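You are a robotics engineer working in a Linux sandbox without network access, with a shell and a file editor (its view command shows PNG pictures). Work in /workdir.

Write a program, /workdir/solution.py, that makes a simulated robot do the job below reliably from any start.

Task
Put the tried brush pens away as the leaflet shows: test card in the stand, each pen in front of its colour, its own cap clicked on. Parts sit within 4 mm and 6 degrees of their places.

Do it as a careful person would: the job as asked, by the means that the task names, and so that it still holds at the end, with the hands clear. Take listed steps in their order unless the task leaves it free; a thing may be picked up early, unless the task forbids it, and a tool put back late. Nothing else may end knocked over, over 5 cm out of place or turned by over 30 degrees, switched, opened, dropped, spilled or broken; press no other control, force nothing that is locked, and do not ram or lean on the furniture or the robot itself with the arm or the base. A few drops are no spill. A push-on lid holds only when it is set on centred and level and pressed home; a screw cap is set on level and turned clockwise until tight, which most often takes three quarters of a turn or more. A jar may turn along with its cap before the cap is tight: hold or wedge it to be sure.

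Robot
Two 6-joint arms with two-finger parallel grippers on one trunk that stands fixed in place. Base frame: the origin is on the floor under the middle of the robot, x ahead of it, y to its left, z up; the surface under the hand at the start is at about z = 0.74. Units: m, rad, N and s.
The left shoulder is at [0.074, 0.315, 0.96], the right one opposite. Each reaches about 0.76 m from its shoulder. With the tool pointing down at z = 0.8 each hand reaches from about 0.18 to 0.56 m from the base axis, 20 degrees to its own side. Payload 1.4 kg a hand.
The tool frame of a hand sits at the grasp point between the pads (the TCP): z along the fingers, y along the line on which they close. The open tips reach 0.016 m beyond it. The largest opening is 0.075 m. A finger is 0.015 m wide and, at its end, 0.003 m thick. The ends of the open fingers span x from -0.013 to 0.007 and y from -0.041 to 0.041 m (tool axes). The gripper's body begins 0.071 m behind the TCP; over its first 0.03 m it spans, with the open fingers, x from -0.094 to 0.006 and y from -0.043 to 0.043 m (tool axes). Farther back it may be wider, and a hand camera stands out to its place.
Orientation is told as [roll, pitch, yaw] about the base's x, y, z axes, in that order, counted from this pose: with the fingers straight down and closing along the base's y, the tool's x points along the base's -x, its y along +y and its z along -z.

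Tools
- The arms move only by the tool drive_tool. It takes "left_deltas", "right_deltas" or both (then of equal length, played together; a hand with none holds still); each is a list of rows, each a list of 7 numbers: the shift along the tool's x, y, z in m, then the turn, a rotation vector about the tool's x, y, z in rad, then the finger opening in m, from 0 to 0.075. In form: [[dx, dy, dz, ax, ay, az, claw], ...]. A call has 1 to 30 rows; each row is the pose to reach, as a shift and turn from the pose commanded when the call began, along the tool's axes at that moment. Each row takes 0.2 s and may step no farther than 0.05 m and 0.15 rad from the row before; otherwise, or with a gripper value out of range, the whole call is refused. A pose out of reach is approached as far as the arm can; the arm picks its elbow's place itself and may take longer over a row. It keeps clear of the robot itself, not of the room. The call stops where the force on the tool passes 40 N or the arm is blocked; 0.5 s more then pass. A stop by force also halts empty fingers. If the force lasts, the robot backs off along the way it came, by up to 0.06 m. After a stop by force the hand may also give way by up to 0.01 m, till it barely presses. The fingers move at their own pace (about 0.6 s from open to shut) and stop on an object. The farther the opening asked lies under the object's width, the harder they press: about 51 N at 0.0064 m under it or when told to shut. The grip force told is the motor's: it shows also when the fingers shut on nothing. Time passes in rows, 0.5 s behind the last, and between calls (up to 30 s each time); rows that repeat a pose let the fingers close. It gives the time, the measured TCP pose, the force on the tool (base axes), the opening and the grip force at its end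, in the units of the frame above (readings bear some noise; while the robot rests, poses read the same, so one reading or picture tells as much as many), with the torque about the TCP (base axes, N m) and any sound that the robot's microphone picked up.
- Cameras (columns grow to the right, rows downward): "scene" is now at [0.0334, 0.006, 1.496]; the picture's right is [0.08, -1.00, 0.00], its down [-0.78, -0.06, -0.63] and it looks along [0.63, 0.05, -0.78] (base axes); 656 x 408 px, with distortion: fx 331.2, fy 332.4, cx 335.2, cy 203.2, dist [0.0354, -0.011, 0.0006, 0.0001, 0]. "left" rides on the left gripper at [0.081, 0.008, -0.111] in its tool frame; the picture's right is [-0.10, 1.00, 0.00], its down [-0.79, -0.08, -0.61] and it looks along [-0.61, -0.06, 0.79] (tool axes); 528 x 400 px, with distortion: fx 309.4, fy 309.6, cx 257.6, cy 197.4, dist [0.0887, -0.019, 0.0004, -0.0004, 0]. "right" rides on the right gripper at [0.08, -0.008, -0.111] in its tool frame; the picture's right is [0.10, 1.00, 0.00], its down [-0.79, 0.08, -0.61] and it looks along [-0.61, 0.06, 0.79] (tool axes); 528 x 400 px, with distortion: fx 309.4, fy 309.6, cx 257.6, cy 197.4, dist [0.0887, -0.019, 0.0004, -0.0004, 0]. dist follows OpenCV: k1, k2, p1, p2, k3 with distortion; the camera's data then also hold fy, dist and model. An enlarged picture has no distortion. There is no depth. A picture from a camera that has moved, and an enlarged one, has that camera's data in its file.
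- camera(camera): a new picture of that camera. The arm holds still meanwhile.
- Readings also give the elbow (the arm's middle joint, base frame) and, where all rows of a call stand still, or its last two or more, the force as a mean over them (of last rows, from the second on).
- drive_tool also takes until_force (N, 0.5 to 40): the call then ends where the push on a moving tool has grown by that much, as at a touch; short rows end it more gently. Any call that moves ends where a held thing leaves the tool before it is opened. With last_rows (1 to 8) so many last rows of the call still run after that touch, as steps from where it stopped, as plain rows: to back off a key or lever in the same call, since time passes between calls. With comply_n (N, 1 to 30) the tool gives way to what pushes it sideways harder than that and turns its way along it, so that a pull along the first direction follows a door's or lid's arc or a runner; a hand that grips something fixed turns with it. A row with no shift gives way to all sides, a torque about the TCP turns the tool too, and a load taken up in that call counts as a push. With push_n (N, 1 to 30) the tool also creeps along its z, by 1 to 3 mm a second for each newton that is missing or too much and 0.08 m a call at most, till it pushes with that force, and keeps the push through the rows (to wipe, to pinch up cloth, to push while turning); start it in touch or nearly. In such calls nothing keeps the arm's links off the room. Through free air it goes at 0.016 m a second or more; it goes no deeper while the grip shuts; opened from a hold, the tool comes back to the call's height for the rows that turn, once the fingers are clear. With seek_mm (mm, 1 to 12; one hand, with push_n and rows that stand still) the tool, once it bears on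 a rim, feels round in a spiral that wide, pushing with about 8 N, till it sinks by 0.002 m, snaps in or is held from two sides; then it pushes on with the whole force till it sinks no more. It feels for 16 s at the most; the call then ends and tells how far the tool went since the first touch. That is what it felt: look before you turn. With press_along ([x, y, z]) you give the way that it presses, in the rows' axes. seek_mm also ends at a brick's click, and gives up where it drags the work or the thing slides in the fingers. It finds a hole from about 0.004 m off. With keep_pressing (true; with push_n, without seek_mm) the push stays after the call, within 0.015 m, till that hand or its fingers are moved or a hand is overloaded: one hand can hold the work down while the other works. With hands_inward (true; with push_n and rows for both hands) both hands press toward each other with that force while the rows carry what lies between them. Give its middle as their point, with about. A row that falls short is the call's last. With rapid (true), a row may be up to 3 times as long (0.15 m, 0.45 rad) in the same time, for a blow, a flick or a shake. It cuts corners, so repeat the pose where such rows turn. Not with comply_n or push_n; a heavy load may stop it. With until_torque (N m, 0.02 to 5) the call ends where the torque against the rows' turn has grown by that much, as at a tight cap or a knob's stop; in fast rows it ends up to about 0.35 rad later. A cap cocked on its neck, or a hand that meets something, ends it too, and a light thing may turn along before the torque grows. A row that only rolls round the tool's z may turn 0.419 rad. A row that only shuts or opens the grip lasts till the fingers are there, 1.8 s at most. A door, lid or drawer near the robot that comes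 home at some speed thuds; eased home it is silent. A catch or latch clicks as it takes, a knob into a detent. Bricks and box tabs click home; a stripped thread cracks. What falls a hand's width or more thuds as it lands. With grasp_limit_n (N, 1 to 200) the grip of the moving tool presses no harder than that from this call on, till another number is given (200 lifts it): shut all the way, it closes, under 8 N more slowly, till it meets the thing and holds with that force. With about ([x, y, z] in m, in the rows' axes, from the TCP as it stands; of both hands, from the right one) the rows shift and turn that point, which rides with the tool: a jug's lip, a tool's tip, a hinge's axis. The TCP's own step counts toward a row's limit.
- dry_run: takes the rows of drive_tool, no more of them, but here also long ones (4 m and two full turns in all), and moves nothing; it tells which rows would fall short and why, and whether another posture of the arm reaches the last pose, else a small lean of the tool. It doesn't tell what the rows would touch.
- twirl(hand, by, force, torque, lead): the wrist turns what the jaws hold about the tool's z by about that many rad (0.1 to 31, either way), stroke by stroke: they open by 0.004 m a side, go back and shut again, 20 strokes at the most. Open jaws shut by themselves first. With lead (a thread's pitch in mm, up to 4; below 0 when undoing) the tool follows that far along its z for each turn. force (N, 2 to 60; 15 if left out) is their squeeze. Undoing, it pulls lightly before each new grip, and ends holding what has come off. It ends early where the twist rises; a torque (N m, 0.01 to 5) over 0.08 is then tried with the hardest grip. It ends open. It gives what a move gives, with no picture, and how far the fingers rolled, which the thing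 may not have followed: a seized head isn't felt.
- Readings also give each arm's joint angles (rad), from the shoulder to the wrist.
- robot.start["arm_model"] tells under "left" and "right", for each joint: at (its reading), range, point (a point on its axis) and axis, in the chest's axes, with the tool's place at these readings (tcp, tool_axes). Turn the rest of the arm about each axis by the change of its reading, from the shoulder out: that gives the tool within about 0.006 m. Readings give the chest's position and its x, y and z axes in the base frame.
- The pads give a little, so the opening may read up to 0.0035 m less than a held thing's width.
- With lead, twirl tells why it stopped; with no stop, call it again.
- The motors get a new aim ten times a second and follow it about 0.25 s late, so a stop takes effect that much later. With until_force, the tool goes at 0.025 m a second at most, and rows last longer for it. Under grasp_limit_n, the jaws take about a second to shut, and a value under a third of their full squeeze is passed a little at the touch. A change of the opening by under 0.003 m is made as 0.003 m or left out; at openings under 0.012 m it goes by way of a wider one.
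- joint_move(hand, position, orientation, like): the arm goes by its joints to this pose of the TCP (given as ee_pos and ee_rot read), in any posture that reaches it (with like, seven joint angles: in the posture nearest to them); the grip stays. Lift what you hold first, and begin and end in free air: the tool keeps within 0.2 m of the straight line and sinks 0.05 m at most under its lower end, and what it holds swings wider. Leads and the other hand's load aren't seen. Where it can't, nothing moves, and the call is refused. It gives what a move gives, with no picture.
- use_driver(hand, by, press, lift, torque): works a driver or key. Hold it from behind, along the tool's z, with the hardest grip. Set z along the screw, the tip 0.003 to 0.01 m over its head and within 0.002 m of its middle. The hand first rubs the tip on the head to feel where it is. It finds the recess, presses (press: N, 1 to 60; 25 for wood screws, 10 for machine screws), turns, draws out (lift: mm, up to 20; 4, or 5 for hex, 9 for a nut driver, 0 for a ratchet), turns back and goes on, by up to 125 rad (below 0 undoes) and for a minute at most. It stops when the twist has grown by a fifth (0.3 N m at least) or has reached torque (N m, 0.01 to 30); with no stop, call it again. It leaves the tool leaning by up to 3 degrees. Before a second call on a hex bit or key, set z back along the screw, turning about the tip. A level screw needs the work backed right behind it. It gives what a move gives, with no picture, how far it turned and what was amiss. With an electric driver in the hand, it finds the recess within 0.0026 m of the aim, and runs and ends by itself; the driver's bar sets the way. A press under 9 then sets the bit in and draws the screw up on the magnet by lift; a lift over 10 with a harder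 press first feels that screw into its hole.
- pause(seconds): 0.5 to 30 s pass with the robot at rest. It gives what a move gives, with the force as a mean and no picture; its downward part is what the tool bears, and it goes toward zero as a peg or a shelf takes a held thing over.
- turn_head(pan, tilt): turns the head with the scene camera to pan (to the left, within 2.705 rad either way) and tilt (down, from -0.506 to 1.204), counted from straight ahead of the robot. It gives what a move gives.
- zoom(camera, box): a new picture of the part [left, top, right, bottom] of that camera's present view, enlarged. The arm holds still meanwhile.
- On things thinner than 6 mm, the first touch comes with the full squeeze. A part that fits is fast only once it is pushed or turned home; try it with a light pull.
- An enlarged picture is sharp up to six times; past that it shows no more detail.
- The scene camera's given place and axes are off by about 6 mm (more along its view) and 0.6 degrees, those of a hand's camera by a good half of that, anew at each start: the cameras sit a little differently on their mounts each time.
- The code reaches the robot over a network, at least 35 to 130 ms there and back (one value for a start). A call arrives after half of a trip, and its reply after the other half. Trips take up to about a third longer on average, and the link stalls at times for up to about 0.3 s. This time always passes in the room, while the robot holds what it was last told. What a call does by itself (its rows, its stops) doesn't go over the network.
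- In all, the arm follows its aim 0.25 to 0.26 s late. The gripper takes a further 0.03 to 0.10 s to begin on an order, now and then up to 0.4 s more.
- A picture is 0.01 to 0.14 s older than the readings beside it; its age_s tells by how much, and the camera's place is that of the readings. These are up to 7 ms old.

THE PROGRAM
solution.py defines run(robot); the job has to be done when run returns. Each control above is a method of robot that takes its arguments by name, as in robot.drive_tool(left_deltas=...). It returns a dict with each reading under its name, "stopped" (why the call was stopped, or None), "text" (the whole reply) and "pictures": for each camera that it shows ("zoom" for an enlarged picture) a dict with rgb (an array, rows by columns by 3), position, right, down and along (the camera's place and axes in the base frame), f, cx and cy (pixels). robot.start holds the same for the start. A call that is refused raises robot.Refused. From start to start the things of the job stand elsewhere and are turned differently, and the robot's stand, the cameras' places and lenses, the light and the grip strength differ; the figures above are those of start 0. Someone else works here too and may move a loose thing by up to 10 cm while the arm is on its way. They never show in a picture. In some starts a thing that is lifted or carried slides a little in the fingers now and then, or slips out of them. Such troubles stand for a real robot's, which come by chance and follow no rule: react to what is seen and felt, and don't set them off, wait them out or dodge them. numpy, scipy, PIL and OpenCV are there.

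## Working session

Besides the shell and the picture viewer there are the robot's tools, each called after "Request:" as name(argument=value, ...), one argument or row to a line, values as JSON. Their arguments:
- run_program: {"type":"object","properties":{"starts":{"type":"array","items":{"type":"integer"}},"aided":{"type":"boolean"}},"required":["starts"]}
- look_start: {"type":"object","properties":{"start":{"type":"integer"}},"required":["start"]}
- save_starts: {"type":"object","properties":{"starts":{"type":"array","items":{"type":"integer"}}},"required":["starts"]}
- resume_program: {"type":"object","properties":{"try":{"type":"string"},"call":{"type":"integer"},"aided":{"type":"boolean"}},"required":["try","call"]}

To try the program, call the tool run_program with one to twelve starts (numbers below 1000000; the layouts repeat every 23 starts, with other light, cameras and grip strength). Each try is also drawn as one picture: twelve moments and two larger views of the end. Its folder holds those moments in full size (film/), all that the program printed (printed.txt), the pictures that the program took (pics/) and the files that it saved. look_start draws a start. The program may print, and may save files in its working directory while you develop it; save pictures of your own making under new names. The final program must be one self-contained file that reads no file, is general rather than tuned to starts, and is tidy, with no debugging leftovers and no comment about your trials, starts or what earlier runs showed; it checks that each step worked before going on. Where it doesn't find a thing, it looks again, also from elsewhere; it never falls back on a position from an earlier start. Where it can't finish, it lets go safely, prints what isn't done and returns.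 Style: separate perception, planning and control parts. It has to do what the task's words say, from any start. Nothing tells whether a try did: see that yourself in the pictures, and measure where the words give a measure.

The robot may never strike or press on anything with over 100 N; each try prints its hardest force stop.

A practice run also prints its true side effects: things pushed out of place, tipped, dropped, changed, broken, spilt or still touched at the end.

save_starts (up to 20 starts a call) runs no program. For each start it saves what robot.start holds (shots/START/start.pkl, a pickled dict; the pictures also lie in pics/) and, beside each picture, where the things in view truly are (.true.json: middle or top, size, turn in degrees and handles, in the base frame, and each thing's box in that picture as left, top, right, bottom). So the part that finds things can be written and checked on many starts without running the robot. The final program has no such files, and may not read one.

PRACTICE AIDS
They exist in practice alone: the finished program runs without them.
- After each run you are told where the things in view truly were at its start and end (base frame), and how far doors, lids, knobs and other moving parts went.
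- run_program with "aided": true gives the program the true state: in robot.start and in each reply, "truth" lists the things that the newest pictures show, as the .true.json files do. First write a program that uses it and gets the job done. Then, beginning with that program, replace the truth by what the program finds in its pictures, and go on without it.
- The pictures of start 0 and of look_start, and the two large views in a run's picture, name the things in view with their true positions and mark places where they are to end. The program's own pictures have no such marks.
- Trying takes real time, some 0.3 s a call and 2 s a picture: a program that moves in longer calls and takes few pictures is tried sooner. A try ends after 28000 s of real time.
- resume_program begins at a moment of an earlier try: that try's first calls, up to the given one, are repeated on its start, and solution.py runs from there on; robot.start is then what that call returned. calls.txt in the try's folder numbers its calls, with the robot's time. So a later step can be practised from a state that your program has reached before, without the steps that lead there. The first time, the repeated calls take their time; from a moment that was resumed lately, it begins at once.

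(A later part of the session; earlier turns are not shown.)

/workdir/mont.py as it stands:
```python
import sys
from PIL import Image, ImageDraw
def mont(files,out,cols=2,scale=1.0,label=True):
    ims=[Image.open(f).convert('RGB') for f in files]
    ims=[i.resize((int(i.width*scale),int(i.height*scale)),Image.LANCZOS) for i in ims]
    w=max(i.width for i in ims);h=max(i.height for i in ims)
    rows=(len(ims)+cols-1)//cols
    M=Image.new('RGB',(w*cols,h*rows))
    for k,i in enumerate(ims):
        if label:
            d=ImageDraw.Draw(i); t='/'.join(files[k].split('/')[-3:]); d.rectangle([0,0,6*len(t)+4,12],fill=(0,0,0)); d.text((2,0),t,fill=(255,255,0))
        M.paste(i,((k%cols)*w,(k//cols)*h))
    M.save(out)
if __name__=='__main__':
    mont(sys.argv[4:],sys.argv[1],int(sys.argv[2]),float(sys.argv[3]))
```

```bash
cd /workdir; cat > tr.py <<'E'
import json,pickle,glob,numpy as np
for s in range(23):
    T={}
    for f in glob.glob(f'shots/{s}/pics/*.true.json'):
        for t in json.load(open(f))['things']: T[t['name']]=t
    st=pickle.load(open(f'shots/{s}/start.pkl','rb'))
    print('==',s,'L',st['left_ee_pos'],'R',st['right_ee_pos'],'chest',st['chest position'],'head',st['head pan, tilt'],st['pictures']['scene']['position'])
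    for n in ['pen test card','notched pen rest','wooden peg board']:
        if n in T: print('  ',n,T[n]['centre'],T[n]['yaw'],T[n]['tilt'],T[n]['size'],end=';')
    print()
    print('    lying:',[(n.split()[0],t['centre'],t['yaw'],t['tilt']) for n,t in T.items() if 'cap' in n and t['tilt']>3], [n for n in T if 'pen' not in n and 'board' not in n])
E
python3 tr.py; python3 mont.py /tmp/c.png 3 0.9 shots/{12,13,14,15,16,17,18,19,20,21,22}/pics/000_scene.png
```

```text
== 0 L [0.2128, 0.5103, 0.969] R [0.2945, -0.4043, 1.0] chest [-0.0001, -0.0, 0.96] head [0.077, 0.894] [0.0334 0.006  1.496 ]
   pen test card [0.577, -0.154, 0.808] -85.0 2 [0.25, 0.003, 0.124];   notched pen rest [0.533, 0.463, 0.749] -92.0 0 [0.25, 0.09, 0.019];   wooden peg board [0.409, -0.06, 0.75] -128.0 0 [0.14, 0.09, 0.02];
    lying: [('orange', [0.424, -0.062, 0.755], 123.0, 90)] []
== 1 L [0.2647, 0.453, 0.9692] R [0.2538, -0.4665, 1.0148] chest [-0.0002, -0.0001, 0.9601] head [0.066, 0.962] [0.0292 0.005  1.4907]
   pen test card [0.689, -0.364, 0.808] -80.0 2 [0.25, 0.003, 0.124];   notched pen rest [0.526, 0.296, 0.749] -81.0 0 [0.25, 0.09, 0.019];   wooden peg board [0.449, -0.18, 0.75] -94.0 0 [0.14, 0.09, 0.02];
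    lying: [('orange', [0.455, -0.182, 0.756], -124.0, 90), ('green', [0.459, -0.225, 0.756], 33.0, 90), ('blue', [0.409, -0.124, 0.756], 157.0, 90), ('purple', [0.468, -0.147, 0.756], -157.0, 90)] []
== 2 L [0.287, 0.4174, 0.97] R [0.3149, -0.2387, 1.016] chest [0.0001, -0.0001, 0.96] head [0.017, 0.965] [2.9100e-02 1.3000e-03 1.4904e+00]
   pen test card [0.719, -0.392, 0.808] -76.0 2 [0.25, 0.003, 0.124];   notched pen rest [0.437, 0.19, 0.749] -98.0 0 [0.25, 0.09, 0.019];   wooden peg board [0.453, -0.3, 0.75] -69.0 0 [0.14, 0.09, 0.02];
    lying: [('yellow', [0.416, -0.305, 0.756], -98.0, 90), ('green', [0.475, -0.339, 0.756], 45.0, 90), ('purple', [0.44, -0.234, 0.756], -159.0, 90)] []
== 3 L [0.3139, 0.1147, 0.9708] R [0.2636, -0.4601, 0.9695] chest [0.0001, 0.0, 0.9599] head [0.087, 1.019] [0.0253 0.0063 1.4865]
   pen test card [0.743, -0.272, 0.808] -62.0 2 [0.25, 0.003, 0.124];   notched pen rest [0.51, 0.276, 0.749] -102.0 0 [0.25, 0.09, 0.019];   wooden peg board [0.439, -0.155, 0.75] -87.0 0 [0.14, 0.09, 0.02];
    lying: [('green', [0.452, -0.227, 0.755], -129.0, 113)] []
== 4 L [0.2627, 0.4535, 1.0083] R [0.3498, -0.1875, 0.9705] chest [0.0001, 0.0, 0.9599] head [0.047, 0.902] [0.033  0.0037 1.4953]
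   pen test card [0.719, -0.323, 0.808] -103.0 2 [0.25, 0.003, 0.124];   notched pen rest [0.492, 0.286, 0.749] -105.0 0 [0.25, 0.09, 0.019];   wooden peg board [0.443, -0.18, 0.75] -89.0 0 [0.14, 0.09, 0.02];
    lying: [('red', [0.43, -0.242, 0.755], 97.0, 90), ('yellow', [0.419, -0.196, 0.756], 116.0, 90), ('purple', [0.476, -0.112, 0.755], 17.0, 90)] []
== 5 L [0.2595, 0.4609, 1.0244] R [0.2626, -0.4627, 0.9692] chest [-0.0002, 0.0001, 0.9599] head [0.154, 0.862] [0.0344 0.0124 1.4985]
   pen test card [0.74, -0.35, 0.808] -85.0 2 [0.25, 0.003, 0.124];   notched pen rest [0.572, 0.318, 0.749] -79.0 0 [0.25, 0.09, 0.019];
    lying: [('red', [0.492, -0.204, 0.756], -55.0, 90), ('blue', [0.475, -0.095, 0.756], -91.0, 90), ('purple', [0.521, -0.097, 0.756], -22.0, 90)] []
== 6 L [0.3271, 0.2222, 1.0011] R [0.2917, -0.4071, 0.9682] chest [0.0001, 0.0002, 0.96] head [0.079, 1.052] [0.023  0.0054 1.4842]
   pen test card [0.776, -0.126, 0.808] -63.0 2 [0.25, 0.003, 0.124];   notched pen rest [0.526, 0.419, 0.749] -119.0 0 [0.25, 0.09, 0.019];   wooden peg board [0.435, -0.023, 0.75] -96.0 0 [0.14, 0.09, 0.02];
    lying: [('red', [0.584, -0.192, 0.748], -42.0, 90), ('blue', [0.386, 0.061, 0.748], 113.0, 90)] []
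== 7 L [0.2759, 0.4402, 0.9692] R [0.3397, -0.2016, 0.9703] chest [-0.0001, -0.0001, 0.9599] head [0.084, 1.03] [0.0245 0.0059 1.4857]
   pen test card [0.62, -0.354, 0.808] -109.0 2 [0.25, 0.003, 0.124];   notched pen rest [0.497, 0.238, 0.749] -70.0 0 [0.25, 0.09, 0.019];   wooden peg board [0.423, -0.214, 0.75] -103.0 0 [0.14, 0.09, 0.02];
    lying: [('red', [0.37, -0.273, 0.756], -133.0, 90), ('green', [0.488, -0.394, 0.748], -161.0, 90)] []
== 8 L [0.3105, 0.1231, 0.9705] R [0.2628, -0.461, 0.9944] chest [-0.0, -0.0, 0.96] head [0.426, 1.068] [0.0194 0.0296 1.476 ]
   pen test card [0.697, -0.275, 0.808] -122.0 2 [0.25, 0.003, 0.124];   notched pen rest [0.41, 0.326, 0.749] -66.0 0 [0.25, 0.09, 0.019];   wooden peg board [0.411, -0.215, 0.75] -121.0 0 [0.14, 0.09, 0.02];
    lying: [('blue', [0.426, -0.149, 0.755], -163.0, 90)] []
== 9 L [0.2942, 0.1573, 1.0286] R [0.2846, -0.4278, 1.0173] chest [-0.0, -0.0001, 0.96] head [0.197, 0.904] [0.0314 0.0154 1.4951]
   pen test card [0.779, -0.197, 0.808] -120.0 2 [0.25, 0.003, 0.124];   notched pen rest [0.443, 0.375, 0.749] -88.0 0 [0.25, 0.09, 0.019];   wooden peg board [0.386, -0.095, 0.75] -90.0 0 [0.14, 0.09, 0.02];
    lying: [('orange', [0.429, -0.095, 0.756], 35.0, 90)] []
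== 10 L [0.2692, 0.4538, 0.9691] R [0.2518, -0.4696, 0.9977] chest [-0.0, -0.0, 0.9602] head [-0.105, 1.016] [ 0.0253 -0.0076  1.4867]
   pen test card [0.798, -0.316, 0.808] -118.0 2 [0.25, 0.003, 0.124];   notched pen rest [0.545, 0.325, 0.749] -98.0 0 [0.25, 0.09, 0.019];   wooden peg board [0.511, -0.259, 0.75] -121.0 0 [0.14, 0.09, 0.02];
    lying: [('red', [0.458, -0.268, 0.755], -129.0, 90), ('orange', [0.544, -0.297, 0.755], -67.0, 112), ('green', [0.517, -0.325, 0.755], 178.0, 90)] []
== 11 L [0.3153, 0.1162, 0.9917] R [0.2614, -0.4614, 0.969] chest [0.0, -0.0002, 0.96] head [0.222, 1.119] [0.0168 0.0141 1.4796]
   pen test card [0.664, -0.269, 0.808] -115.0 2 [0.25, 0.003, 0.124];   notched pen rest [0.497, 0.349, 0.749] -63.0 0 [0.25, 0.09, 0.019];   wooden peg board [0.47, -0.248, 0.75] -95.0 0 [0.14, 0.09, 0.02];
    lying: [('green', [0.5, -0.313, 0.755], 83.0, 90), ('blue', [0.458, -0.206, 0.756], 149.0, 90)] []
== 12 L [0.3132, 0.1185, 0.9701] R [0.2655, -0.4589, 0.9689] chest [0.0, 0.0001, 0.9599] head [0.195, 1.136] [0.0158 0.0123 1.4786]
   pen test card [0.679, -0.302, 0.808] -63.0 2 [0.25, 0.003, 0.124];   notched pen rest [0.417, 0.323, 0.749] -106.0 0 [0.25, 0.09, 0.019];   wooden peg board [0.439, -0.183, 0.75] -96.0 0 [0.14, 0.09, 0.02];
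    lying: [('green', [0.468, -0.245, 0.755], -48.0, 90), ('purple', [0.454, -0.143, 0.755], 172.0, 90)] []
== 13 L [0.2789, 0.4281, 0.9687] R [0.3476, -0.2383, 0.9703] chest [0.0001, -0.0003, 0.9599] head [0.035, 0.995] [0.0271 0.0026 1.4882]
   pen test card [0.684, -0.275, 0.808] -83.0 2 [0.25, 0.003, 0.124];   notched pen rest [0.511, 0.259, 0.749] -79.0 0 [0.25, 0.09, 0.019];   wooden peg board [0.406, -0.334, 0.75] -57.0 0 [0.14, 0.09, 0.02];
    lying: [('yellow', [0.358, -0.343, 0.756], -171.0, 90)] []
== 14 L [0.3061, 0.1342, 0.9983] R [0.3134, -0.1195, 0.9704] chest [-0.0001, -0.0, 0.96] head [0.206, 1.052] [0.0218 0.0141 1.4841]
   pen test card [0.596, -0.311, 0.808] -97.0 2 [0.25, 0.003, 0.124];   notched pen rest [0.467, 0.335, 0.749] -88.0 0 [0.25, 0.09, 0.019];   wooden peg board [0.389, -0.143, 0.75] -91.0 0 [0.14, 0.09, 0.02];
    lying: [('yellow', [0.38, -0.164, 0.756], -89.0, 90), ('purple', [0.418, -0.08, 0.755], 82.0, 90)] []
== 15 L [0.2472, 0.4729, 0.9693] R [0.271, -0.448, 0.9689] chest [0.0, 0.0001, 0.9601] head [0.253, 1.0] [0.0245 0.0183 1.4879]
   pen test card [0.669, -0.241, 0.808] -116.0 2 [0.25, 0.003, 0.124];   notched pen rest [0.504, 0.358, 0.749] -101.0 0 [0.25, 0.09, 0.019];   wooden peg board [0.453, -0.169, 0.75] -93.0 0 [0.14, 0.09, 0.02];
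    lying: [('red', [0.441, -0.22, 0.756], 150.0, 90), ('purple', [0.566, -0.132, 0.748], -8.0, 90)] []
== 16 L [0.2741, 0.4453, 0.9696] R [0.3103, -0.1278, 0.9958] chest [-0.0, -0.0001, 0.96] head [-0.197, 1.136] [ 0.0158 -0.0124  1.4786]
   pen test card [0.588, -0.351, 0.808] -83.0 2 [0.25, 0.003, 0.124];   notched pen rest [0.521, 0.315, 0.749] -98.0 0 [0.25, 0.09, 0.019];   wooden peg board [0.417, -0.286, 0.75] -86.0 0 [0.14, 0.09, 0.02];
    lying: [('blue', [0.39, -0.221, 0.756], 81.0, 90)] []
== 17 L [0.2588, 0.4647, 0.9684] R [0.2617, -0.4574, 1.0153] chest [0.0001, -0.0, 0.96] head [0.101, 0.904] [0.0325 0.0079 1.4951]
   pen test card [0.732, -0.27, 0.808] -65.0 2 [0.25, 0.003, 0.124];   notched pen rest [0.572, 0.342, 0.749] -97.0 0 [0.25, 0.09, 0.019];   wooden peg board [0.44, -0.222, 0.75] -60.0 0 [0.14, 0.09, 0.02];
    lying: [('green', [0.528, -0.321, 0.748], -65.0, 90)] []
== 18 L [0.2965, 0.1549, 0.9705] R [0.2721, -0.4458, 1.0262] chest [0.0, 0.0003, 0.96] head [0.099, 1.023] [0.025  0.0071 1.4862]
   pen test card [0.599, -0.228, 0.808] -97.0 2 [0.25, 0.003, 0.124];   notched pen rest [0.497, 0.394, 0.749] -63.0 0 [0.25, 0.09, 0.019];   wooden peg board [0.446, -0.232, 0.75] -57.0 0 [0.14, 0.09, 0.02];
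    lying: [('orange', [0.471, -0.199, 0.755], -90.0, 90), ('green', [0.502, -0.269, 0.756], 118.0, 90), ('blue', [0.349, -0.279, 0.748], -127.0, 90)] []
== 19 L [0.2744, 0.4401, 1.0115] R [0.2424, -0.4799, 0.9697] chest [-0.0, -0.0001, 0.9599] head [0.07, 1.007] [0.0262 0.005  1.4873]
   pen test card [0.651, -0.328, 0.808] -88.0 2 [0.25, 0.003, 0.124];   notched pen rest [0.449, 0.269, 0.749] -110.0 0 [0.25, 0.09, 0.019];   wooden peg board [0.381, -0.231, 0.75] -76.0 0 [0.14, 0.09, 0.02];
    lying: [('orange', [0.409, -0.239, 0.756], -156.0, 90), ('purple', [0.379, -0.184, 0.756], -38.0, 90)] []
== 20 L [0.2683, 0.4547, 0.9688] R [0.2541, -0.47, 1.0018] chest [0.0002, 0.0002, 0.96] head [0.105, 0.89] [0.0333 0.0083 1.4962]
   pen test card [0.775, -0.343, 0.808] -79.0 2 [0.25, 0.003, 0.124];   notched pen rest [0.527, 0.306, 0.749] -101.0 0 [0.25, 0.09, 0.019];   wooden peg board [0.477, -0.218, 0.75] -69.0 0 [0.14, 0.09, 0.02];
    lying: [('blue', [0.454, -0.178, 0.756], -97.0, 90)] []
== 21 L [0.3143, 0.1116, 0.9703] R [0.2463, -0.4794, 0.9701] chest [-0.0001, 0.0002, 0.9599] head [-0.047, 0.922] [ 0.0318 -0.0036  1.4938]
   pen test card [0.706, -0.283, 0.808] -74.0 2 [0.25, 0.003, 0.124];   notched pen rest [0.397, 0.224, 0.749] -107.0 0 [0.25, 0.09, 0.019];   wooden peg board [0.532, -0.249, 0.75] -103.0 0 [0.14, 0.09, 0.02];
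    lying: [('orange', [0.555, -0.237, 0.756], 180.0, 90)] []
== 22 L [0.2674, 0.4549, 0.9687] R [0.3416, -0.2015, 0.9703] chest [0.0001, -0.0, 0.96] head [0.021, 0.951] [0.0301 0.0016 1.4916]
   pen test card [0.723, -0.354, 0.808] -78.0 2 [0.25, 0.003, 0.124];   notched pen rest [0.513, 0.262, 0.749] -88.0 0 [0.25, 0.09, 0.019];   wooden peg board [0.396, -0.165, 0.75] -86.0 0 [0.14, 0.09, 0.02];
    lying: [('orange', [0.433, -0.147, 0.756], 160.0, 90)] []
```

View /tmp/c.png

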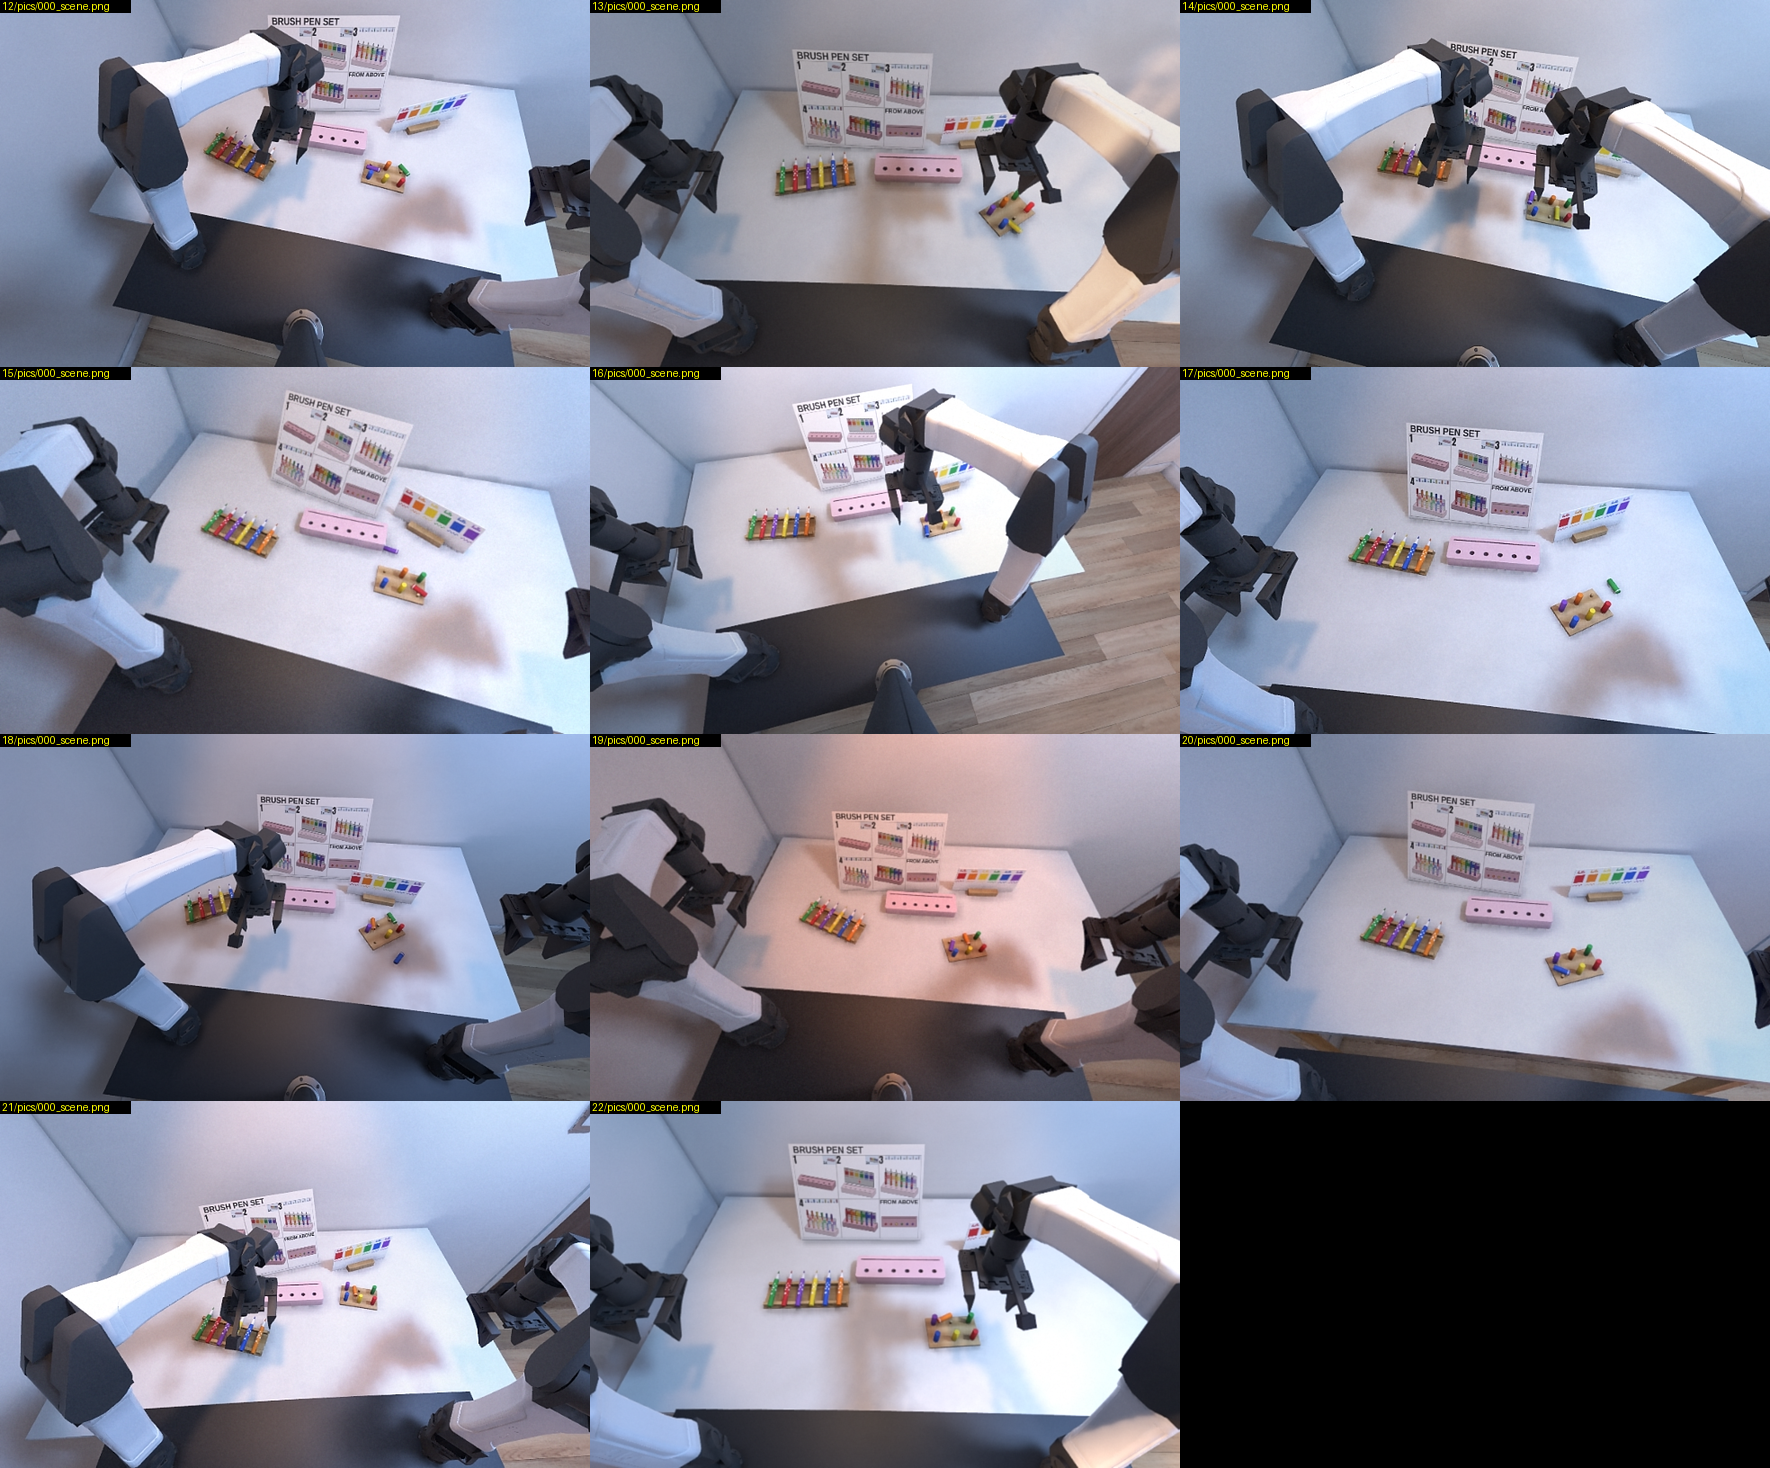

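```bash
cd /workdir; cat > k0.py <<'E'
import pickle,numpy as np
from scipy.spatial.transform import Rotation as Rot
np.set_printoptions(precision=4,suppress=True,linewidth=160)
def fk(m,q):
    R=np.eye(3);p=np.zeros(3);pts=[];axs=[]
    for i in range(7):
        a=np.array(m['axis'][i]);pt=np.array(m['point'][i])
        pts.append(R@pt+p);axs.append(R@a)
        if i==2: continue
        r=Rot.from_rotvec(a/np.linalg.norm(a)*(q[i]-m['at'][i])).as_matrix()
        p=R@(pt-r@pt)+p;R=R@r
    return R@np.array(m['tcp'])+p,R@np.array(m['tool_axes']).T,np.array(pts),np.array(axs)
for s in [0,3,14]:
    st=pickle.load(open(f'shots/{s}/start.pkl','rb'))
    for h in ['left','right']:
        m=st['arm_model'][h]
        p,R,pts,axs=fk(m,[0,0,0,np.pi/2,0,np.pi/2,0])
        print(s,h,p,R.ravel());print(np.c_[pts,axs])
for s in range(23):
    st=pickle.load(open(f'shots/{s}/start.pkl','rb'))
    o=[]
    for h in ['left','right']:
        P=st['pictures'][h]
        Rt=Rot.from_euler('xyz',st[h+'_ee_rot']).as_matrix()@np.diag([-1,1,-1])
        o+=[Rt.T@(P['position']-np.array(st[h+'_ee_pos'])),Rt.T@P['along']]
    print(s,*o,[ (round(st['pictures'][c]['f']),st['pictures'][c]['rgb'].shape[:2]) for c in ['scene','left','right']])
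print({k:v for k,v in st['pictures']['left'].items() if k!='rgb'})
E
python3 k0.py
```

```text
0 left [0.5653 0.3001 0.28  ] [-0.0001 -0.0001  1.     -0.      1.      0.0001 -1.     -0.     -0.0001]
[[ 0.06    0.3    -0.0409  0.      0.     -1.    ]
 [ 0.08    0.3     0.     -0.0001  1.      0.    ]
 [ 0.08    0.3     0.      0.      0.      0.    ]
 [ 0.08    0.3     0.264  -0.0001  1.     -0.    ]
 [ 0.325   0.3     0.324  -0.0001  1.      0.    ]
 [ 0.3991  0.3     0.3635  0.0001  0.      1.    ]
 [ 0.4343  0.3     0.3239 -1.     -0.0001  0.0001]]
0 right [ 0.5653 -0.2999  0.2799] [ 0.     -0.0001  1.      0.0001  1.      0.0001 -1.      0.     -0.    ]
[[ 0.06   -0.3    -0.0409  0.      0.      1.    ]
 [ 0.08   -0.3    -0.     -0.      1.      0.    ]
 [ 0.08   -0.3    -0.      0.      0.      0.    ]
 [ 0.08   -0.3     0.264  -0.      1.     -0.    ]
 [ 0.3251 -0.3     0.3239 -0.      1.     -0.    ]
 [ 0.3991 -0.3     0.3634  0.      0.     -1.    ]
 [ 0.4344 -0.3     0.3239  1.      0.0001 -0.    ]]
3 left [0.5653 0.3    0.28  ] [ 0.      0.      1.      0.      1.      0.     -1.      0.0001  0.    ]
[[ 0.06    0.3    -0.0409  0.      0.     -1.    ]
 [ 0.08    0.3     0.     -0.0001  1.      0.    ]
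 [ 0.08    0.3     0.      0.      0.      0.    ]
 [ 0.0799  0.3     0.264  -0.0001  1.      0.    ]
 [ 0.325   0.2999  0.324  -0.0001  1.      0.    ]
 [ 0.3989  0.3     0.3635  0.     -0.0001  0.9999]
 [ 0.4343  0.3     0.3241 -1.     -0.     -0.    ]]
3 right [ 0.5653 -0.3     0.28  ] [-0.0001 -0.      1.     -0.0001  1.     -0.     -1.     -0.0001 -0.0001]
[[ 0.06   -0.3    -0.0409  0.      0.      1.    ]
 [ 0.08   -0.3     0.     -0.      1.      0.    ]
 [ 0.08   -0.3     0.      0.      0.      0.    ]
 [ 0.08   -0.2999  0.264  -0.      1.      0.    ]
 [ 0.325  -0.3     0.324  -0.      1.      0.    ]
 [ 0.399  -0.3     0.3635 -0.0001 -0.     -1.    ]
 [ 0.4343 -0.3     0.324   1.     -0.     -0.0001]]
14 left [0.5653 0.3    0.28  ] [ 0.      0.      1.     -0.      1.      0.     -1.0001 -0.0001  0.    ]
[[ 0.06    0.3    -0.0409  0.      0.     -1.    ]
 [ 0.08    0.3     0.      0.0001  1.      0.    ]
 [ 0.08    0.3     0.      0.      0.      0.    ]
 [ 0.08    0.3     0.264   0.0001  1.      0.    ]
 [ 0.325   0.3     0.324   0.0001  1.      0.    ]
 [ 0.3991  0.3     0.3636 -0.      0.      1.0001]
 [ 0.4343  0.3     0.3241 -1.     -0.     -0.    ]]
14 right [ 0.5653 -0.3     0.28  ] [-0.0001 -0.0001  1.      0.0001  1.      0.0001 -1.      0.0001 -0.0001]
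[[ 0.06   -0.3    -0.0409  0.      0.      1.    ]
 [ 0.08   -0.3     0.     -0.0001  1.      0.    ]
 [ 0.08   -0.3     0.      0.      0.      0.    ]
 [ 0.08   -0.2999  0.264  -0.0001  1.     -0.    ]
 [ 0.325  -0.2999  0.324  -0.0001  1.     -0.    ]
 [ 0.399  -0.3     0.3635 -0.     -0.     -1.    ]
 [ 0.4343 -0.3     0.324   1.      0.0001 -0.0001]]
0 [ 0.0805  0.0077 -0.11  ] [-0.61   -0.0617  0.7901] [ 0.0805 -0.0079 -0.1103] [-0.6103  0.0592  0.7899] [(331, (408, 656)), (309, (400, 528)), (309, (400, 528))]
1 [ 0.081   0.0084 -0.11  ] [-0.6079 -0.0594  0.7919] [ 0.0777 -0.008  -0.107 ] [-0.6075  0.0601  0.7921] [(278, (408, 656)), (309, (400, 528)), (309, (400, 528))]
2 [ 0.0802  0.0082 -0.1099] [-0.6099 -0.059   0.7903] [ 0.0804 -0.0078 -0.1101] [-0.6091  0.06    0.7908] [(325, (408, 656)), (309, (400, 528)), (309, (400, 528))]
3 [ 0.0797  0.0076 -0.1103] [-0.6074 -0.0584  0.7922] [ 0.0801 -0.0076 -0.1103] [-0.6073  0.0608  0.7922] [(281, (408, 656)), (309, (400, 528)), (309, (400, 528))]
4 [ 0.0811  0.0075 -0.1097] [-0.6094 -0.0604  0.7907] [ 0.0803 -0.0082 -0.11  ] [-0.6086  0.0587  0.7913] [(262, (408, 656)), (309, (400, 528)), (309, (400, 528))]
5 [ 0.0813  0.0076 -0.1094] [-0.6091 -0.0593  0.7909] [ 0.0808 -0.0079 -0.11  ] [-0.6093  0.0593  0.7906] [(315, (408, 656)), (309, (400, 528)), (309, (400, 528))]
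6 [ 0.0811  0.0081 -0.1102] [-0.6093 -0.0605  0.7907] [ 0.0802 -0.0081 -0.1101] [-0.6082  0.0602  0.7915] [(252, (408, 656)), (309, (400, 528)), (309, (400, 528))]
7 [ 0.0798  0.0081 -0.1101] [-0.609  -0.0571  0.7911] [ 0.0804 -0.008  -0.1103] [-0.6093  0.062   0.7905] [(253, (408, 656)), (309, (400, 528)), (309, (400, 528))]
8 [ 0.0806  0.0076 -0.1097] [-0.6073 -0.0609  0.7921] [ 0.0802 -0.0079 -0.1101] [-0.6079  0.0575  0.7919] [(268, (408, 656)), (309, (400, 528)), (309, (400, 528))]
9 [ 0.0809  0.0084 -0.1102] [-0.609  -0.0593  0.791 ] [ 0.0808 -0.0079 -0.1101] [-0.6101  0.0596  0.7901] [(248, (408, 656)), (309, (400, 528)), (309, (400, 528))]
10 [ 0.0805  0.0074 -0.1102] [-0.6092 -0.0595  0.7908] [ 0.0803 -0.0082 -0.1105] [-0.6088  0.061   0.7911] [(334, (408, 656)), (309, (400, 528)), (309, (400, 528))]
11 [ 0.0801  0.0072 -0.1099] [-0.6085 -0.0605  0.7912] [ 0.0799 -0.008  -0.1104] [-0.6082  0.0598  0.7916] [(329, (408, 656)), (309, (400, 528)), (309, (400, 528))]
12 [ 0.081   0.0082 -0.11  ] [-0.6092 -0.0574  0.7909] [ 0.0807 -0.0083 -0.1104] [-0.6084  0.0607  0.7913] [(267, (408, 656)), (309, (400, 528)), (309, (400, 528))]
13 [ 0.0811  0.008  -0.1101] [-0.609  -0.0589  0.7911] [ 0.0808 -0.0078 -0.1103] [-0.6106  0.0583  0.7897] [(309, (408, 656)), (309, (400, 528)), (309, (400, 528))]
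14 [ 0.08    0.0083 -0.1102] [-0.6076 -0.0583  0.7921] [ 0.0803 -0.0081 -0.1101] [-0.6075  0.0619  0.7919] [(275, (408, 656)), (309, (400, 528)), (309, (400, 528))]
15 [ 0.0803  0.0071 -0.11  ] [-0.6106 -0.0583  0.7897] [ 0.0799 -0.008  -0.1102] [-0.6095  0.0609  0.7904] [(304, (408, 656)), (309, (400, 528)), (309, (400, 528))]
16 [ 0.0815  0.0076 -0.1098] [-0.6099 -0.0584  0.7904] [ 0.0808 -0.0082 -0.11  ] [-0.6099  0.0604  0.7901] [(247, (408, 656)), (309, (400, 528)), (309, (400, 528))]
17 [ 0.08    0.0082 -0.11  ] [-0.6091 -0.0609  0.7908] [ 0.0804 -0.0078 -0.1102] [-0.6081  0.0594  0.7916] [(331, (408, 656)), (309, (400, 528)), (309, (400, 528))]
18 [ 0.0799  0.0085 -0.1098] [-0.6086 -0.0602  0.7912] [ 0.0805 -0.0075 -0.1103] [-0.6089  0.0598  0.791 ] [(254, (408, 656)), (309, (400, 528)), (309, (400, 528))]
19 [ 0.0802  0.0088 -0.1099] [-0.6099 -0.0583  0.7904] [ 0.0803 -0.0078 -0.1099] [-0.6093  0.0626  0.7904] [(246, (408, 656)), (309, (400, 528)), (309, (400, 528))]
20 [ 0.0793  0.0077 -0.1097] [-0.6083 -0.0599  0.7915] [ 0.0804 -0.0077 -0.1101] [-0.608   0.0602  0.7917] [(320, (408, 656)), (309, (400, 528)), (309, (400, 528))]
21 [ 0.0803  0.0074 -0.11  ] [-0.6089 -0.0612  0.7908] [ 0.0801 -0.0075 -0.11  ] [-0.6088  0.058   0.7912] [(260, (408, 656)), (309, (400, 528)), (309, (400, 528))]
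22 [ 0.0806  0.007  -0.11  ] [-0.6107 -0.0586  0.7897] [ 0.0802 -0.0077 -0.1102] [-0.6095  0.0604  0.7905] [(318, (408, 656)), (309, (400, 528)), (309, (400, 528))]
{'position': array([0.1875, 0.4603, 1.0793]), 'right': array([0.0863, 0.9962, 0.0075]), 'down': array([ 0.791 , -0.0731,  0.6075]), 'along': array([ 0.6057, -0.0464, -0.7943]), 'f': 309.4, 'cx': 257.6, 'cy': 197.4, 'fy': 309.6, 'dist': array([ 0.0887, -0.019 ,  0.0004, -0.0004,  0.    ]), 'model': 'radial', 'age_s': 0.037}
```

```bash
cd /workdir; cat > g0.py <<'E'
import json,numpy as np
np.set_printoptions(precision=4,suppress=True,linewidth=160)
def bp(c,uv,z):
    d=np.array(c['along'])+np.array(c['right'])*(uv[0]-c['cx'])/c['f']+np.array(c['down'])*(uv[1]-c['cy'])/c['f']
    p=np.array(c['position']);return p+d*(z-p[2])/d[2]
c=json.load(open('runs/001_start0/pics/007_zoom.json'))
for z in [0.77,0.78]:
  H=np.array([bp(c,u,z) for u in [(118,195),(200,200.5),(283,206),(366,211.5),(449,217),(533,223)]]);print(H,np.linalg.norm(np.diff(H,axis=0),axis=1))
  for u in [(97,121),(579,152),(320,249),(320,113),(47,215),(600,200)]: print(u,bp(c,u,z))
print(bp(c,(320,291),0.74))
c=json.load(open('runs/001_start0/pics/006_zoom.json'))
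for u in [(60,270),(553,321),(608,172)]: print(bp(c,u,0.74))
E
python3 g0.py
```

```text
[[0.5337 0.2395 0.77  ]
 [0.5335 0.1972 0.77  ]
 [0.5334 0.1545 0.77  ]
 [0.5332 0.112  0.77  ]
 [0.5331 0.0697 0.77  ]
 [0.5326 0.0272 0.77  ]] [0.0424 0.0427 0.0425 0.0423 0.0426]
(97, 121) [0.5801 0.2608 0.77  ]
(579, 152) [0.5791 0.0061 0.77  ]
(320, 249) [0.5089 0.1321 0.77  ]
(320, 113) [0.5944 0.1442 0.77  ]
(47, 215) [0.5187 0.2727 0.77  ]
(600, 200) [ 0.5494 -0.006   0.77  ]
[[0.5268 0.2363 0.78  ]
 [0.5266 0.1945 0.78  ]
 [0.5265 0.1524 0.78  ]
 [0.5263 0.1106 0.78  ]
 [0.5262 0.0689 0.78  ]
 [0.5257 0.0269 0.78  ]] [0.0418 0.0421 0.0419 0.0417 0.042 ]
(97, 121) [0.5726 0.2573 0.78  ]
(579, 152) [0.5716 0.0061 0.78  ]
(320, 249) [0.5023 0.1303 0.78  ]
(320, 113) [0.5867 0.1423 0.78  ]
(47, 215) [0.5121 0.2691 0.78  ]
(600, 200) [ 0.5423 -0.0058  0.78  ]
[0.5031 0.1337 0.74  ]
[0.4909 0.594  0.74  ]
[0.4806 0.3429 0.74  ]
[0.5706 0.3407 0.74  ]
```

```bash
cd /workdir; mkdir -p src; cat > g1.py <<'E'
import json,numpy as np,pickle,cv2,glob
np.set_printoptions(precision=3,suppress=True,linewidth=160)
out={}
for s in range(23):
    st=pickle.load(open(f'shots/{s}/start.pkl','rb'));c=st['pictures']['scene']
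    xs=np.arange(0.3,0.9,0.002);ys=np.arange(0.45,-0.45,-0.002)
    X,Y=np.meshgrid(xs[::-1],ys,indexing='ij');P=np.stack([X,Y,X*0+0.78],-1)-c['position']
    x=P@c['right']/(P@c['along']);y=P@c['down']/(P@c['along']);r2=x*x+y*y;k=1+c['dist'][0]*r2+c['dist'][1]*r2*r2
    im=cv2.remap(c['rgb'],(x*k*c['f']+c['cx']).astype('f4'),(y*k*c['fy']+c['cy']).astype('f4'),cv2.INTER_LINEAR)
    for gx in [0.4,0.5,0.6,0.7,0.8]: cv2.line(im,(0,int((0.898-gx)/0.002)),(12,int((0.898-gx)/0.002)),(0,0,0))
    g=im.astype(float).sum(-1); g=cv2.GaussianBlur(g,(0,0),2.2)/cv2.GaussianBlur(g,(0,0),6); pink=cv2.GaussianBlur((im[...,0].astype(float)-im[...,1])/(im.sum(-1)+1.),(0,0),8)
    best=(-1e9,)
    for a in np.radians(np.arange(-30,31,1)):
        sc=0
        for i in range(6):
            d=(i-2.5)*0.04167/0.002
            M=np.float32([[1,0,-d*np.cos(a)],[0,1,d*np.sin(a)]])
            sc=sc+np.clip(1-cv2.warpAffine(g,M,g.shape[::-1],borderValue=1),-1,0.2)*(cv2.warpAffine(pink,M,g.shape[::-1])>0.015)
        j=np.unravel_index(np.argmax(sc),sc.shape)
        if sc[j]>best[0]: best=(sc[j],X[j],Y[j],np.degrees(a),j)
    cv2.circle(im,(int(best[4][1]),int(best[4][0])),4,(255,0,0),-1)
    print(s,np.array(best[:4]));out[s]=best[1:4]
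    cv2.imwrite(f'/tmp/o{s:02d}.png',im[...,::-1])
json.dump(out,open('stands0.json','w'))
E
python3 g1.py; python3 mont.py /tmp/c.png 5 0.8 /tmp/o??.png
```

```text
0 [ 1.2    0.528  0.134 -3.   ]
1 [ 1.2    0.612 -0.016 -2.   ]
2 [ 1.2    0.576 -0.078 -3.   ]
3 [ 1.179  0.632  0.036 -1.   ]
4 [ 1.2    0.524 -0.02  -3.   ]
5 [ 1.2    0.644 -0.024 -3.   ]
6 [ 1.2    0.588  0.172 -3.   ]
7 [ 1.2    0.524 -0.062 -2.   ]
8 [1.013 0.536 0.036 7.   ]
9 [ 1.     0.572  0.086 -2.   ]
10 [  1.2     0.554   0.308 -10.   ]
11 [0.988 0.598 0.012 3.   ]
12 [  1.2     0.354   0.308 -18.   ]
13 [ 1.2    0.542 -0.06  -2.   ]
14 [1.196 0.402 0.318 3.   ]
15 [  1.2     0.508   0.324 -12.   ]
16 [ 1.2    0.534 -0.062 -4.   ]
17 [ 1.2    0.578  0.314 -8.   ]
18 [1.144 0.526 0.066 1.   ]
19 [  1.2     0.398   0.268 -21.   ]
20 [  1.2     0.468   0.296 -12.   ]
21 [  1.116   0.402   0.194 -16.   ]
22 [ 1.2    0.592 -0.012 -2.   ]
```

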